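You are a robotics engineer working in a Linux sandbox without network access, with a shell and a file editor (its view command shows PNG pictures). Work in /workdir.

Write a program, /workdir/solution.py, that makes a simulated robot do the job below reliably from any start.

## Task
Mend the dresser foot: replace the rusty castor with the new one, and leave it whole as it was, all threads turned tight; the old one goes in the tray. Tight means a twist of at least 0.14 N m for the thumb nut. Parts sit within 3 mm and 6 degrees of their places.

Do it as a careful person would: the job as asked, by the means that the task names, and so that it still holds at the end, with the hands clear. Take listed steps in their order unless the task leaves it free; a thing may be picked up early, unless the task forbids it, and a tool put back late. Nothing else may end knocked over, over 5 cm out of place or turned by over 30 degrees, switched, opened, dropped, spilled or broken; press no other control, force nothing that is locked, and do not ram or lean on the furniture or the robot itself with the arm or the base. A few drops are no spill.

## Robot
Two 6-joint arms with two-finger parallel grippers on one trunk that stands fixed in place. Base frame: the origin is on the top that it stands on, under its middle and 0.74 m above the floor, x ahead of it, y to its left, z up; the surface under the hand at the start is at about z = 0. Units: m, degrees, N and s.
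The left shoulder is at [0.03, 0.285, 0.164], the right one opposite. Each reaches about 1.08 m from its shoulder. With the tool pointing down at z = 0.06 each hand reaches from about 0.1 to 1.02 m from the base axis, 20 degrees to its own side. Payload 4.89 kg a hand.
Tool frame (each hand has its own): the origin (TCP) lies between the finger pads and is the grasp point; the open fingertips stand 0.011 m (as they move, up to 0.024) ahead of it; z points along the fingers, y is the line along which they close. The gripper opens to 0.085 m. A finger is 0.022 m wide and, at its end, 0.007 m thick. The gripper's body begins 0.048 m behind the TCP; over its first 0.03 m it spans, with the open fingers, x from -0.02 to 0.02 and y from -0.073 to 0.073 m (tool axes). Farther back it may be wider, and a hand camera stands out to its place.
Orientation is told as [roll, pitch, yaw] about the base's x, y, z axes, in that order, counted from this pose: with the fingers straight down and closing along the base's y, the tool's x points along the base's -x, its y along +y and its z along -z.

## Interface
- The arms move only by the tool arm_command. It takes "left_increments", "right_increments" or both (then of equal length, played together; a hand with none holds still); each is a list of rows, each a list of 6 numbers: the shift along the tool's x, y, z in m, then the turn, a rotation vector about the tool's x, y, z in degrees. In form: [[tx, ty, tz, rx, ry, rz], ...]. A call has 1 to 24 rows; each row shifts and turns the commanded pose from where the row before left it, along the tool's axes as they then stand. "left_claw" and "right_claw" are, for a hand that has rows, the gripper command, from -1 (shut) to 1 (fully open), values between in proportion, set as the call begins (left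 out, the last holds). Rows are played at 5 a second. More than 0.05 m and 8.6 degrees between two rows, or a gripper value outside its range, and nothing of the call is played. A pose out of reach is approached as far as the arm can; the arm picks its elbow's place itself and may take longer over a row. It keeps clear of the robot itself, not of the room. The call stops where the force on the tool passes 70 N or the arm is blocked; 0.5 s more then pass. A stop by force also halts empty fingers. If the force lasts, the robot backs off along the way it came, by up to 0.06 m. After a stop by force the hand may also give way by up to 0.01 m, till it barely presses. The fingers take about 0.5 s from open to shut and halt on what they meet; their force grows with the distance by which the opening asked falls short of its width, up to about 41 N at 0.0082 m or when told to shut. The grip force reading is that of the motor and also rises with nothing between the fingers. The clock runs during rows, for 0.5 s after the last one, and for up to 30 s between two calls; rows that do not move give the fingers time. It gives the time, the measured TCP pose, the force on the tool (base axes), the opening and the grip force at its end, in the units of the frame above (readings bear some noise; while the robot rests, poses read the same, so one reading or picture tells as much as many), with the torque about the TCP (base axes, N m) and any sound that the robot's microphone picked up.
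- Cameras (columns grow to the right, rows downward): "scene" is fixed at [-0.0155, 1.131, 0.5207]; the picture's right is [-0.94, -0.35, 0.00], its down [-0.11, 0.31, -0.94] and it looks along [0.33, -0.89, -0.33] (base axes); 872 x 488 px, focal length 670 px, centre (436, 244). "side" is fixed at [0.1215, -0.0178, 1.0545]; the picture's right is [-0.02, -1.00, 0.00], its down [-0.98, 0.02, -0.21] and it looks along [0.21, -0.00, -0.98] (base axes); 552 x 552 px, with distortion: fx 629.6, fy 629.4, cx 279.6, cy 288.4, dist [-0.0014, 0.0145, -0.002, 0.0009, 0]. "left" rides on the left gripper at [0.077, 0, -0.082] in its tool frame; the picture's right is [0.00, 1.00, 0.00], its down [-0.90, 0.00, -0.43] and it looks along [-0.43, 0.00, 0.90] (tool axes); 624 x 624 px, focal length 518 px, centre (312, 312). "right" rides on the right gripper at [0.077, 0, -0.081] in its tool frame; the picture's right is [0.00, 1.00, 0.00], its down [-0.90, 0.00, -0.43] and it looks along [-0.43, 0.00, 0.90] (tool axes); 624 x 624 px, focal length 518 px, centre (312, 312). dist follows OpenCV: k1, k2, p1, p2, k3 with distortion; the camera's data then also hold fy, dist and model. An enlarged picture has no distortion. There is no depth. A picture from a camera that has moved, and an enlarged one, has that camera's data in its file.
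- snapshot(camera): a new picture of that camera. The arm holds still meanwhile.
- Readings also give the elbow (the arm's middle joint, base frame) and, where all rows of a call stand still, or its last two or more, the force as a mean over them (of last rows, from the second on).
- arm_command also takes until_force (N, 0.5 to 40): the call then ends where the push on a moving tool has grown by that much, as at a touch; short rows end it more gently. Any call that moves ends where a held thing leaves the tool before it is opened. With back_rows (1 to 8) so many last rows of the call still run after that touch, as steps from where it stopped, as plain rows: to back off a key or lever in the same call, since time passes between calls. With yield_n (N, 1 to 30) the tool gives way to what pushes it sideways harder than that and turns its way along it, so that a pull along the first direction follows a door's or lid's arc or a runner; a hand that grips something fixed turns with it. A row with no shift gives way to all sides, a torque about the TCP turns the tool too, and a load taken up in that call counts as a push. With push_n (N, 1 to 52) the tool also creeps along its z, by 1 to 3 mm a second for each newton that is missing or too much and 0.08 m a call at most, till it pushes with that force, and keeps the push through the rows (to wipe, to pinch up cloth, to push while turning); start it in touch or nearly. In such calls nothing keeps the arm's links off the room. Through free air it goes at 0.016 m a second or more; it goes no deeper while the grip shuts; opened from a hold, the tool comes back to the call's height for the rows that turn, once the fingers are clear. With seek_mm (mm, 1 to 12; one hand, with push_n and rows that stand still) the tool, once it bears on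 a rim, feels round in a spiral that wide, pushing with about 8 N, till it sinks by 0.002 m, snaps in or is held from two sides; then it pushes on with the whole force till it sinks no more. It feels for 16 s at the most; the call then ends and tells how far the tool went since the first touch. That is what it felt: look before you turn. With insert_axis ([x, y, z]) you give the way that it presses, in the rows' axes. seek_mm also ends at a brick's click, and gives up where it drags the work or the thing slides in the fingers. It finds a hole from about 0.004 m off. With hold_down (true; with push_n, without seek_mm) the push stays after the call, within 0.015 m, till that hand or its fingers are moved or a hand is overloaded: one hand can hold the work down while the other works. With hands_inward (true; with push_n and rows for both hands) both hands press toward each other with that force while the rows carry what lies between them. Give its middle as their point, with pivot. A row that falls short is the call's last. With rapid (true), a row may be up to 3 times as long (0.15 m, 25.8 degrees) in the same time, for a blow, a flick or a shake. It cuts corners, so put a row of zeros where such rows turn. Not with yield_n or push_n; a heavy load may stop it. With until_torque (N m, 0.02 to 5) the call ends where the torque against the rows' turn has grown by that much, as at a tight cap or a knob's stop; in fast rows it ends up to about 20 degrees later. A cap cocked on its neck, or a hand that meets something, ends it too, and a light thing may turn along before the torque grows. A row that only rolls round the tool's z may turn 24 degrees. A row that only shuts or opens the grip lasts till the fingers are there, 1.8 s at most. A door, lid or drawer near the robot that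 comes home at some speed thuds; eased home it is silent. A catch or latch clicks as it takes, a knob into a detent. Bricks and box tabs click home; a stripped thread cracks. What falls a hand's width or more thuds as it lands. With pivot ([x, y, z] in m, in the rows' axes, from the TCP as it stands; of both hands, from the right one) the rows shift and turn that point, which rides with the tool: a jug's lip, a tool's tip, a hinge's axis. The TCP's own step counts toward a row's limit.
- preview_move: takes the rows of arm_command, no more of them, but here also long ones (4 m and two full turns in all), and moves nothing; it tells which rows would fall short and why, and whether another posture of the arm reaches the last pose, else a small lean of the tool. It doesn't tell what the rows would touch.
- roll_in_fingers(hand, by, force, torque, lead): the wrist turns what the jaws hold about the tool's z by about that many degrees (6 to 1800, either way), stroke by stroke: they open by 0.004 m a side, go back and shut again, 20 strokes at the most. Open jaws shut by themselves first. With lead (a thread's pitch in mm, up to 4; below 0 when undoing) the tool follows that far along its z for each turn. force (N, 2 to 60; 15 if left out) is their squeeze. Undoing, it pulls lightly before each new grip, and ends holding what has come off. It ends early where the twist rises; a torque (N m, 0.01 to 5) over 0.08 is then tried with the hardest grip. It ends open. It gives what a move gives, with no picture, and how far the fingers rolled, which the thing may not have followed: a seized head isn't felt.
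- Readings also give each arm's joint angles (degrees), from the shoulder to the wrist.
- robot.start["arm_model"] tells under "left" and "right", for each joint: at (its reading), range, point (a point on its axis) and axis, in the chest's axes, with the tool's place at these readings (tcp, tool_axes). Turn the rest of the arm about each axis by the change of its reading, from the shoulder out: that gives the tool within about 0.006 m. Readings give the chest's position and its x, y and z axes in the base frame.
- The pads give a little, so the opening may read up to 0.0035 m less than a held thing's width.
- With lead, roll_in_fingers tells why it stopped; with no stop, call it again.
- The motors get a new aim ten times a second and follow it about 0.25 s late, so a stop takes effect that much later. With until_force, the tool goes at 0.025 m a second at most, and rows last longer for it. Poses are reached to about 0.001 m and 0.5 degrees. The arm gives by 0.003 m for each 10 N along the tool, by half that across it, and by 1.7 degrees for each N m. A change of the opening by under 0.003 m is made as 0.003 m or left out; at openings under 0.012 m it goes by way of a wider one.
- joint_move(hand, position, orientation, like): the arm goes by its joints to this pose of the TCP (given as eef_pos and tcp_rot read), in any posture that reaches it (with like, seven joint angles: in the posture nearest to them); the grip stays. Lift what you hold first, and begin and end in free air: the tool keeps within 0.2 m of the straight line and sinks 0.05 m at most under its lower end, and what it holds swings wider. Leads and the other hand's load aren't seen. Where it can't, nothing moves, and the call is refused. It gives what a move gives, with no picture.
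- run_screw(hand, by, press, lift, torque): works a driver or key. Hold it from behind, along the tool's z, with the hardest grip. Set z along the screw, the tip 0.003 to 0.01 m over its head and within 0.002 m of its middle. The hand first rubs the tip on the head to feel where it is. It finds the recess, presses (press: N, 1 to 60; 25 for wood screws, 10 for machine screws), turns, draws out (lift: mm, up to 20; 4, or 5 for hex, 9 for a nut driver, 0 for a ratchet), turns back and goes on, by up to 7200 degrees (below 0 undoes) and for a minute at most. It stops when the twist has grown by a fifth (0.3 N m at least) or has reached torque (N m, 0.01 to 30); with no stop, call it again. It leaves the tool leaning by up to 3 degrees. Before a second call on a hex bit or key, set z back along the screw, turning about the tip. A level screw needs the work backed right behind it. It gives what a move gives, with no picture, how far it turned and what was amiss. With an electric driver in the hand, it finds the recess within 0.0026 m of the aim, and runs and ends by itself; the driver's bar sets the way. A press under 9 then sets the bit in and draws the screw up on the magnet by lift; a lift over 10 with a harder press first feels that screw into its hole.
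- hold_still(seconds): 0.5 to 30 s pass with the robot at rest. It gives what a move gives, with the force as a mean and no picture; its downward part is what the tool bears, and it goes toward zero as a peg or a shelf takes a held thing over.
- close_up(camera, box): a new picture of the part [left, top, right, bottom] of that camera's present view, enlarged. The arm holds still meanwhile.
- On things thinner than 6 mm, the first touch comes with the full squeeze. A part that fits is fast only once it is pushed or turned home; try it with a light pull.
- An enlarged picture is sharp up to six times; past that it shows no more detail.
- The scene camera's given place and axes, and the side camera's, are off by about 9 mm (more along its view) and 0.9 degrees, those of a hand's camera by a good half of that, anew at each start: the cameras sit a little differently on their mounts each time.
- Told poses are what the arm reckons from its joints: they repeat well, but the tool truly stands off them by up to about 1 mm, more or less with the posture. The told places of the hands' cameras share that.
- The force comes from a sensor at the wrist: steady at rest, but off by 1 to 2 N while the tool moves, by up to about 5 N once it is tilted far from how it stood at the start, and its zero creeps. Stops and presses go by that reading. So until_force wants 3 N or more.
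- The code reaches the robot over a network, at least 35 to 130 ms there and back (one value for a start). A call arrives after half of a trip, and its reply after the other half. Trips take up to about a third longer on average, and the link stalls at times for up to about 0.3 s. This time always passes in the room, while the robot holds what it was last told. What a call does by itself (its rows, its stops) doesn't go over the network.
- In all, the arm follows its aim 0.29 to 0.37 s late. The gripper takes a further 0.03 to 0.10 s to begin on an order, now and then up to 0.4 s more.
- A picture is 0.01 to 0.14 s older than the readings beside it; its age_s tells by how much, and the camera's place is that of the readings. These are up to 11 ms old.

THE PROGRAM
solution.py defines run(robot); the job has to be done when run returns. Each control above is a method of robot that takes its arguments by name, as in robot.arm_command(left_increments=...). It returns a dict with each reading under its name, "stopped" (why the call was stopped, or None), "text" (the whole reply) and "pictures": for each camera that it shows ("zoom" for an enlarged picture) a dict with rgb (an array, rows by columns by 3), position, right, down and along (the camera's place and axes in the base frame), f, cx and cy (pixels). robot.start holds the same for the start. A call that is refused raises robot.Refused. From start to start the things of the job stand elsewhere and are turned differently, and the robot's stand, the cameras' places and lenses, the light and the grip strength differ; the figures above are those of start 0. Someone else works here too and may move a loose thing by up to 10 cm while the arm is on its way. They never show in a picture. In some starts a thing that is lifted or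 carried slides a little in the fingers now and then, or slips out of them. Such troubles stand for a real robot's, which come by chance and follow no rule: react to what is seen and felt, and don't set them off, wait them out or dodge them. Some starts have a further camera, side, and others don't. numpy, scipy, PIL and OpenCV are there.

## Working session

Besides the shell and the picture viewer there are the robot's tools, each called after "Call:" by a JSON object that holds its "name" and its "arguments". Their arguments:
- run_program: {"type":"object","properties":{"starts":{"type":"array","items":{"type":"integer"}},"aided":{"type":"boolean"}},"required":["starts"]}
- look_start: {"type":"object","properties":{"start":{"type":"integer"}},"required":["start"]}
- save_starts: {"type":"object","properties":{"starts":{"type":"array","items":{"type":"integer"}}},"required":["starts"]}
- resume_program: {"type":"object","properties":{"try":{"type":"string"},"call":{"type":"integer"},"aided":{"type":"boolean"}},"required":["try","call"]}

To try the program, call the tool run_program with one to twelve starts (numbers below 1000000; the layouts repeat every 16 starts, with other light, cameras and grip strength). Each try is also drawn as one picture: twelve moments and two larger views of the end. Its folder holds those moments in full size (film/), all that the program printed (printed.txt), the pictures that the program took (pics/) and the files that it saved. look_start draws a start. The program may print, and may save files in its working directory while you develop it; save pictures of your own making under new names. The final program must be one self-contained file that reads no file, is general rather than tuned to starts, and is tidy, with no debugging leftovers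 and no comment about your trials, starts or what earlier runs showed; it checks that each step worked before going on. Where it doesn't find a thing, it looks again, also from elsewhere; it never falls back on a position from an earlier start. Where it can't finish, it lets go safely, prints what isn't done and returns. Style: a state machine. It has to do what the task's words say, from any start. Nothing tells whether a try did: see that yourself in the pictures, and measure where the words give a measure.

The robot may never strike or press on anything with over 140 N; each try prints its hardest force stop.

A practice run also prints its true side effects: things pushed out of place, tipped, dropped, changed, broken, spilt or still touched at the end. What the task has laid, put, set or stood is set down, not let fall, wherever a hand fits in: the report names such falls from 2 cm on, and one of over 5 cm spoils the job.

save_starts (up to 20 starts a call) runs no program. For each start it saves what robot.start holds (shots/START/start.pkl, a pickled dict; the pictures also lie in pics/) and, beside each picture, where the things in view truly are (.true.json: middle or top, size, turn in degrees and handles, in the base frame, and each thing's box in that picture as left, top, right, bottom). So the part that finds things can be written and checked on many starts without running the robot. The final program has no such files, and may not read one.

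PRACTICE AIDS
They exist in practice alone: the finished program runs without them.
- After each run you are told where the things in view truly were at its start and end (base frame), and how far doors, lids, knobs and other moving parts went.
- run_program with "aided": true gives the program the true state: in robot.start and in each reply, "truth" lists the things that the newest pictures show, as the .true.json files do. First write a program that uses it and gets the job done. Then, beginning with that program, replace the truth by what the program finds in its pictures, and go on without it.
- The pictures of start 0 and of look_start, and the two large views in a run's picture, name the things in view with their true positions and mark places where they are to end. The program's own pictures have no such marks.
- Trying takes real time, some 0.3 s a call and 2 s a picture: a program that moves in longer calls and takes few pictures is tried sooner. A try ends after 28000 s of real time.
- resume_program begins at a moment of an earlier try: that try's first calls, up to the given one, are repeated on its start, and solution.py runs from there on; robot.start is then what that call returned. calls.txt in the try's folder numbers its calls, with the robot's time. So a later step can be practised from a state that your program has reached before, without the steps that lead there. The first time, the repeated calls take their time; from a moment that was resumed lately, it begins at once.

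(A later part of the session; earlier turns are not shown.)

View /tmp/a.png

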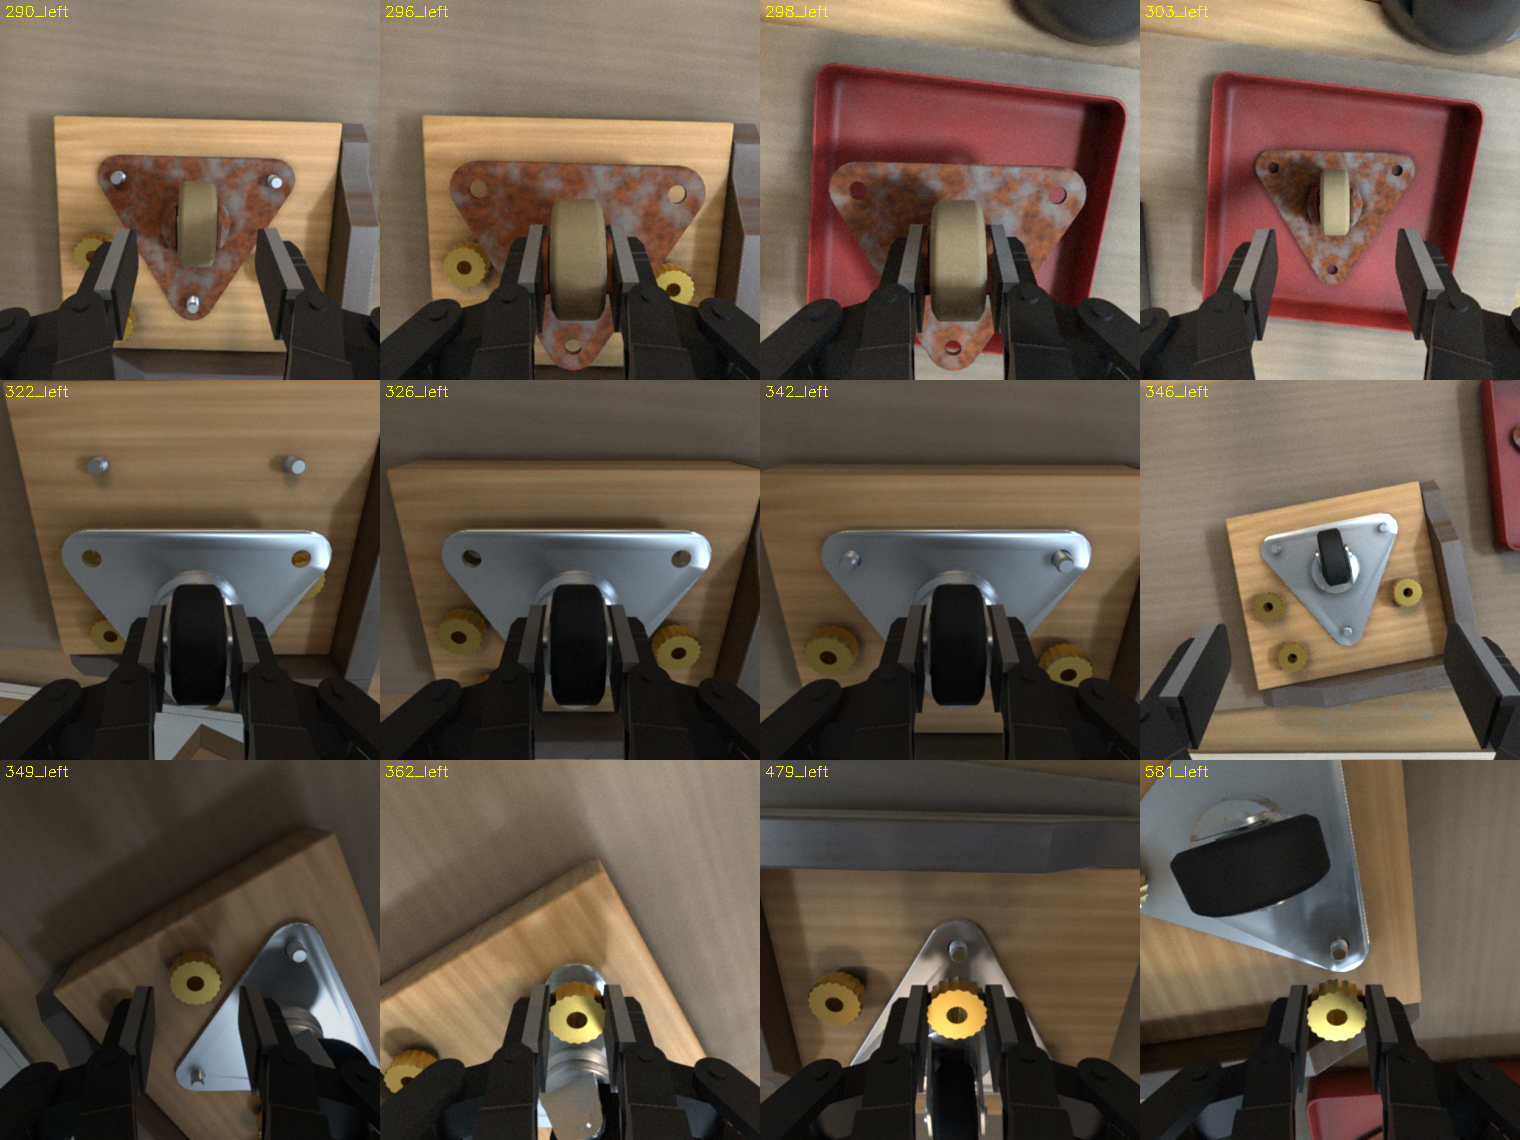

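```bash
cd /workdir && for s in 3 9; do grep -v -E '^#|TRUTH|SECTOR|PULL|^IN|HOVER|GRIPV|CARRY|LAID' runs/013_start$s/log.txt | sed 's/\([0-9]\.[0-9]\{4\}\)[0-9]*/\1/g' | cut -c1-170; done; grep -v TRUTH runs/013_start9/log.txt | awk '/^OLD/,/MARK NUTS/' | grep '^#' | grep -v snapshot | sed 's/stopped in row/ST/' | cut -c1-190
```

```text
SURVEY [-0.0027 -0.0022  0.0004  0.0381  0.4985 -0.0742] [ 0.3523 -0.1131  0.049 ] 9.2024 0.0002 15 -171.0 0.7167
YAWTEST -230.0 [ 0.4068 -0.1042  0.067 ]
YAWTEST 40.0 [ 0.4071 -0.1042  0.067 ]
YAWTEST -50.0 [ 0.407  -0.1047  0.067 ]
FOOT 0.8731 [-0.002  -0.0005  0.    ] 0.0 0.7251 [-0.0018 -0.0006  0.    ] 0.2724
OLD [0.266  0.1489 0.037 ] -169.5 0.4937 10.5 0 10.5
MARK NEW
FOOT 0.8644 [-0.002  -0.0005  0.    ] 0.0 0.5710 [-0.0019 -0.0005  0.    ] 0.2799
STUDS [array([-0.0019, -0.0004,  0.    ]), array([-0.0014, -0.0011,  0.    ]), array([-0.001 , -0.0003,  0.    ])]
NEW 0.9472 0.9613 0.9949 [ 0.1919 -0.2989  0.0118] 195.3585 15.0 0.7778
GRASP 15.0 0 -171.1561
HELD 0.82 0.96 [ 5.2162 -0.307  45.0515] [   0.1041    0.3625 -179.7144] [0.0004 0.     0.003 ]
HELD 0.77 0.99 [ 5.3239  0.1467 44.6662] [   0.4365    0.0986 -173.6887] [-0.0006  0.0001  0.0034]
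STUDS [None, array([-0.0005, -0.0007,  0.    ]), array([-0.0002,  0.0006,  0.    ])]
ALIGN [-0.0348 -0.0053  0.0144] -5.7921
HELD 0.78 0.93 [ 5.2459  0.1717 44.6963] [   0.0073    0.087  -173.8886] [-0.0008  0.0001  0.0029]
ALIGN [-0.0008  0.0001 -0.0001] 0.2747
HELD 0.77 0.94 [ 4.9991  0.0919 44.7787] [   0.1954    0.1365 -173.8263] [-0.0003 -0.0005  0.0026]
ALIGN [-0.0003 -0.0005 -0.0004] -0.2272
HELD 0.76 0.94 [ 5.1971  0.3355 44.7338] [   0.3694    0.1755 -173.7912] [-0.0003 -0.0003  0.0035]
ALIGN [-0.0003 -0.0003  0.0005] -0.2495
HELD 0.77 0.94 [ 5.2487  0.3582 44.7095] [  -0.025     0.1352 -173.7874] [ 0.0004 -0.      0.0032]
SEAT True 0.0005
FOOT 0.8596 [-0.002  -0.0005  0.    ] 0.0 0.7192 [-0.0014 -0.0005  0.    ] -0.0276
SEATED -174.0 0.7973 [-0.0003 -0.0004  0.0031] [0.1532 0.4912 0.0183] 0.8927
MARK NUTS
NUT HELD [-0.3369 -0.2513 13.9005] [ 0.1826 -0.0852 13.9002]
NUT NOW [-0.0001  0.0002  0.    ] STUD [-0.0014 -0.0013  0.    ]
TOUCH 0.0745 [-0.0004  0.0005  0.0126]
NUT HELD [ 0.3461 -0.1401 13.6   ] [ 0.2345 -0.9391 13.5942]
SURVEY [ 0.0055  0.0032 -0.0092  0.2694 -0.2653  0.5949] [0.2843 0.0418 0.049 ] -10.4011 0.0003 15 168.0 0.6560
YAWTEST -250.0 [0.3379 0.0319 0.067 ]
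YAWTEST 20.0 [0.339  0.0323 0.067 ]
YAWTEST -70.0 [0.3391 0.0313 0.067 ]
FOOT 0.8002 [-0.002 -0.002  0.   ] 0.0 0.2304 [-0.0015 -0.002   0.    ] 0.4956
OLD [0.312  0.3018 0.037 ] 174.0 0.5716 -6.0 0 -6.0
MARK NEW
FOOT 0.8315 [-0.002  -0.0005  0.    ] 0.0 0.2939 [-0.0021 -0.0004  0.    ] 0.1827
STUDS [array([-0.0021, -0.0002,  0.    ]), array([-0.0013, -0.0008,  0.    ]), array([-0.001 , -0.0004,  0.    ])]
NEW 0.8681 0.9291 0.9731 [ 0.2159 -0.1961  0.0112] 228.9074 49.5 0.7643
GRASP 49.5 0 -189.8085
HELD 0.8 0.94 [ 5.8365  0.5738 44.0557] [  0.4347   0.5995 179.0521] [-0.0005  0.0001  0.0043]
HELD 0.69 0.97 [ 6.1406  0.2527 43.5114] [   1.4442    0.2996 -173.4547] [ 0.0009 -0.0007  0.0048]
STUDS [array([-0.0017, -0.0008,  0.    ]), array([-0.0013, -0.0016,  0.    ]), None]
ALIGN [-0.0321  0.0065  0.0158] -6.9154
HELD 0.75 0.99 [ 6.2003  0.2663 43.3489] [   0.8032   -0.1685 -173.2839] [-0.0002 -0.0002  0.003 ]
ALIGN [-0.0002 -0.0002 -0.    ] -0.2256
SEAT True 0.0011
FOOT 0.8409 [-0.0005  0.0025  0.    ] 0.0 0.2562 [-0.0007  0.001   0.    ] 0.0212
SEATED 162.0 0.8021 [0.0003 0.     0.0027] [1.132  0.7755 0.0122] 0.7554
MARK NUTS
NUT HELD [-0.2322  0.245  14.8   ] [-0.1864  0.3087 14.8   ]
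NUT NOW [ 0.0003 -0.      0.    ] STUD [-0.0004  0.0005  0.    ]
TOUCH 0.0746 [-0.0006  0.0006  0.0126]
NUT HELD [-0.3168  0.4571 14.1985] [ 0.0362  0.1767 14.2004]
NUT NOW [ 0.0001 -0.0001  0.    ] STUD None
TOUCH 0.0764 [0.0001 0.0004 0.0144]
NUT HELD [ 0.0524  0.2439 14.0016] [ 0.4222 -0.0646 14.0006]
NUT NOW [-0.0002 -0.0002  0.    ] STUD None
TOUCH 0.0749 [0.001  0.0001 0.013 ]
FOOT 0.7985 [-0.0005 -0.0005  0.    ] 0.0 0.3293 [-0.0002  0.0005  0.    ] -0.6028
#246 t415.8 L4r {'left_claw': 0.176} [0.2778, 0.0427, 0.1572] [-0.2, 0.1, -5.9] F [-0.1, 0.8, 0.2] T [-0.1, -0.01, 0.01] g 0.0504 0.0 
#247 t416.7 L1r  [0.2783, 0.0427, 0.142] [-0.2, 0.1, -5.9] F [-0.3, 0.6, -0.3] T [-0.08, -0.05, 0.02] g 0.0504 0.0 
#249 t419.4 L10r {'until_force': 5.0} [0.2784, 0.0426, 0.0974] [-0.2, 0.1, -5.9] F [0.1, 0.3, 0.0] T [-0.03, 0.01, 0.01] g 0.0504 0.0 
#250 t420.9 L3r {'left_claw': -1.0} [0.2784, 0.0417, 0.0977] [0.0, 0.1, -5.9] F [0.47, -1.06, 1.06] T [-0.25, 0.09, 0.01] g 0.0252 41.7 
#252 t423.0 L7r {'until_force': 12.0} [0.2783, 0.0426, 0.1283] [0.1, 0.2, -5.9] F [-0.1, 0.2, -3.0] T [-0.01, -0.01, 0.01] g 0.0252 41.5 
#254 t425.7 L9r  [0.3064, 0.3019, 0.128] [0.3, 0.0, -5.9] F [-0.1, 0.4, -2.9] T [-0.03, -0.03, 0.01] g 0.0252 42.2 
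#256 t426.7 L1r  [0.3064, 0.3021, 0.0937] [-0.2, -0.1, -5.9] F [0.0, 0.4, -2.8] T [-0.04, 0.02, 0.01] g 0.0252 42.3 
#257 t429.1 L9r {'until_force': 4.0} [0.3066, 0.3022, 0.0621] [-0.1, 0.0, -6.0] F [0.4, 0.5, -2.7] T [-0.05, 0.05, 0.02] g 0.0248 41.7 ST 9 (left hand): FORCE
#258 t430.6 L3r {'left_claw': 0.176} [0.3069, 0.3022, 0.0622] [-0.2, 0.0, -6.0] F [0.28, 0.55, -0.55] T [-0.05, 0.01, 0.02] g 0.0504 0.1 
#259 t431.8 L3r  [0.3065, 0.3021, 0.1548] [-0.1, -0.1, -5.9] F [0.1, 0.6, -0.4] T [-0.08, 0.01, 0.0] g 0.0504 0.1 
#261 t433.9 L6r {'left_claw': 1.0} [0.3174, 0.0408, 0.2207] [0.6, 25.4, 0.1] F [0.8, 0.8, 0.2] T [-0.09, 0.11, 0.05] g 0.0853 0.1 
#263 t436.4 L6r {'left_claw': 1.0} [0.2831, -0.1748, 0.3047] [0.1, 25.4, 44.9] F [1.1, 0.3, -0.1] T [-0.01, 0.19, -0.04] g 0.0853 0.0 
#265 t438.2 L3r {'left_claw': 1.0} [0.2403, -0.1726, 0.1845] [-0.1, 25.5, 44.9] F [1.2, 0.4, 0.5] T [0.01, 0.16, -0.02] g 0.0853 0.1 
#267 preview_move every row is in reach
#268 t440.1 L4r {'left_claw': 0.176} [0.2199, -0.1919, 0.1556] [-0.1, 0.1, 49.7] F [0.5, 0.4, 0.3] T [-0.06, 0.08, 0.01] g 0.0504 0.0 
#269 t441.1 L2r  [0.2199, -0.1913, 0.1013] [-0.1, 0.2, 49.6] F [0.1, 0.8, 0.0] T [-0.11, 0.01, 0.01] g 0.0504 0.0 
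#271 t443.9 L10r {'until_force': 5.0} [0.2193, -0.1915, 0.0563] [-0.1, 0.2, 49.6] F [0.2, 0.6, 0.0] T [-0.08, 0.01, 0.03] g 0.0504 0.1 
#272 t445.5 L3r {'left_claw': -1.0} [0.2192, -0.1914, 0.0561] [-0.1, 0.2, 49.6] F [0.12, 0.91, 0.34] T [-0.23, 0.08, 0.01] g 0.0248 42.1 
#274 t446.4 L1r  [0.2196, -0.1917, 0.0715] [-0.2, 0.2, 49.6] F [0.6, 0.6, -3.1] T [-0.06, 0.07, -0.01] g 0.0248 41.3 
#276 t447.9 L2r  [0.2196, -0.1914, 0.1278] [0.4, 0.3, 49.6] F [0.1, 0.7, -3.0] T [-0.09, 0.01, 0.0] g 0.0248 42.1 
#277 t453.4 L24r  [0.2389, -0.0, 0.1284] [-0.2, 0.6, -141.9] F [0.0, 0.3, -3.1] T [-0.04, -0.02, 0.01] g 0.0248 41.7 
#278 t455.3 L6r  [0.2446, 0.0482, 0.1283] [-0.2, 0.2, 170.1] F [0.0, 0.3, -2.9] T [-0.02, -0.01, 0.0] g 0.0248 41.8 
#280 t456.4 L1r  [0.2768, 0.0424, 0.1123] [0.1, 0.0, 163.3] F [-0.2, 0.3, -2.8] T [-0.05, -0.01, 0.0] g 0.0248 41.8 
#282 t459.7 L11r {'until_force': 6.0} [0.2767, 0.0424, 0.0963] [-0.1, 0.3, 163.4] F [0.1, 0.7, -2.8] T [-0.07, 0.03, 0.02] g 0.0248 41.8 ST 11 (left hand): FORCE
#283 t461.0 L3r  [0.2768, 0.0423, 0.0965] [-0.1, 0.3, 163.4] F [0.14, 0.71, -2.78] T [-0.08, 0.04, 0.02] g 0.0248 42.2 
#285 t462.5 L3r {'left_claw': 0.176} [0.2768, 0.0423, 0.0964] [-0.1, 0.3, 163.4] F [-0.01, 0.71, -0.52] T [-0.07, -0.01, 0.01] g 0.0504 0.0 
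#286 t463.6 L2r  [0.2767, 0.0422, 0.1552] [-0.1, 0.4, 163.4] F [-0.1, 0.8, -0.7] T [-0.1, -0.02, 0.0] g 0.0504 0.1 
#287 t469.0 L24r {'left_claw': 1.0} [0.3158, 0.0398, 0.2185] [0.1, 24.9, -8.1] F [0.2, 0.8, -0.1] T [-0.07, 0.03, 0.03] g 0.0853 0.1 
#288 t469.9 L1r {'left_claw': 1.0} [0.318, 0.0398, 0.2211] [0.0, 25.8, -0.3] F [1.0, 0.7, 0.2] T [-0.06, 0.14, 0.02] g 0.0853 0.1 
```

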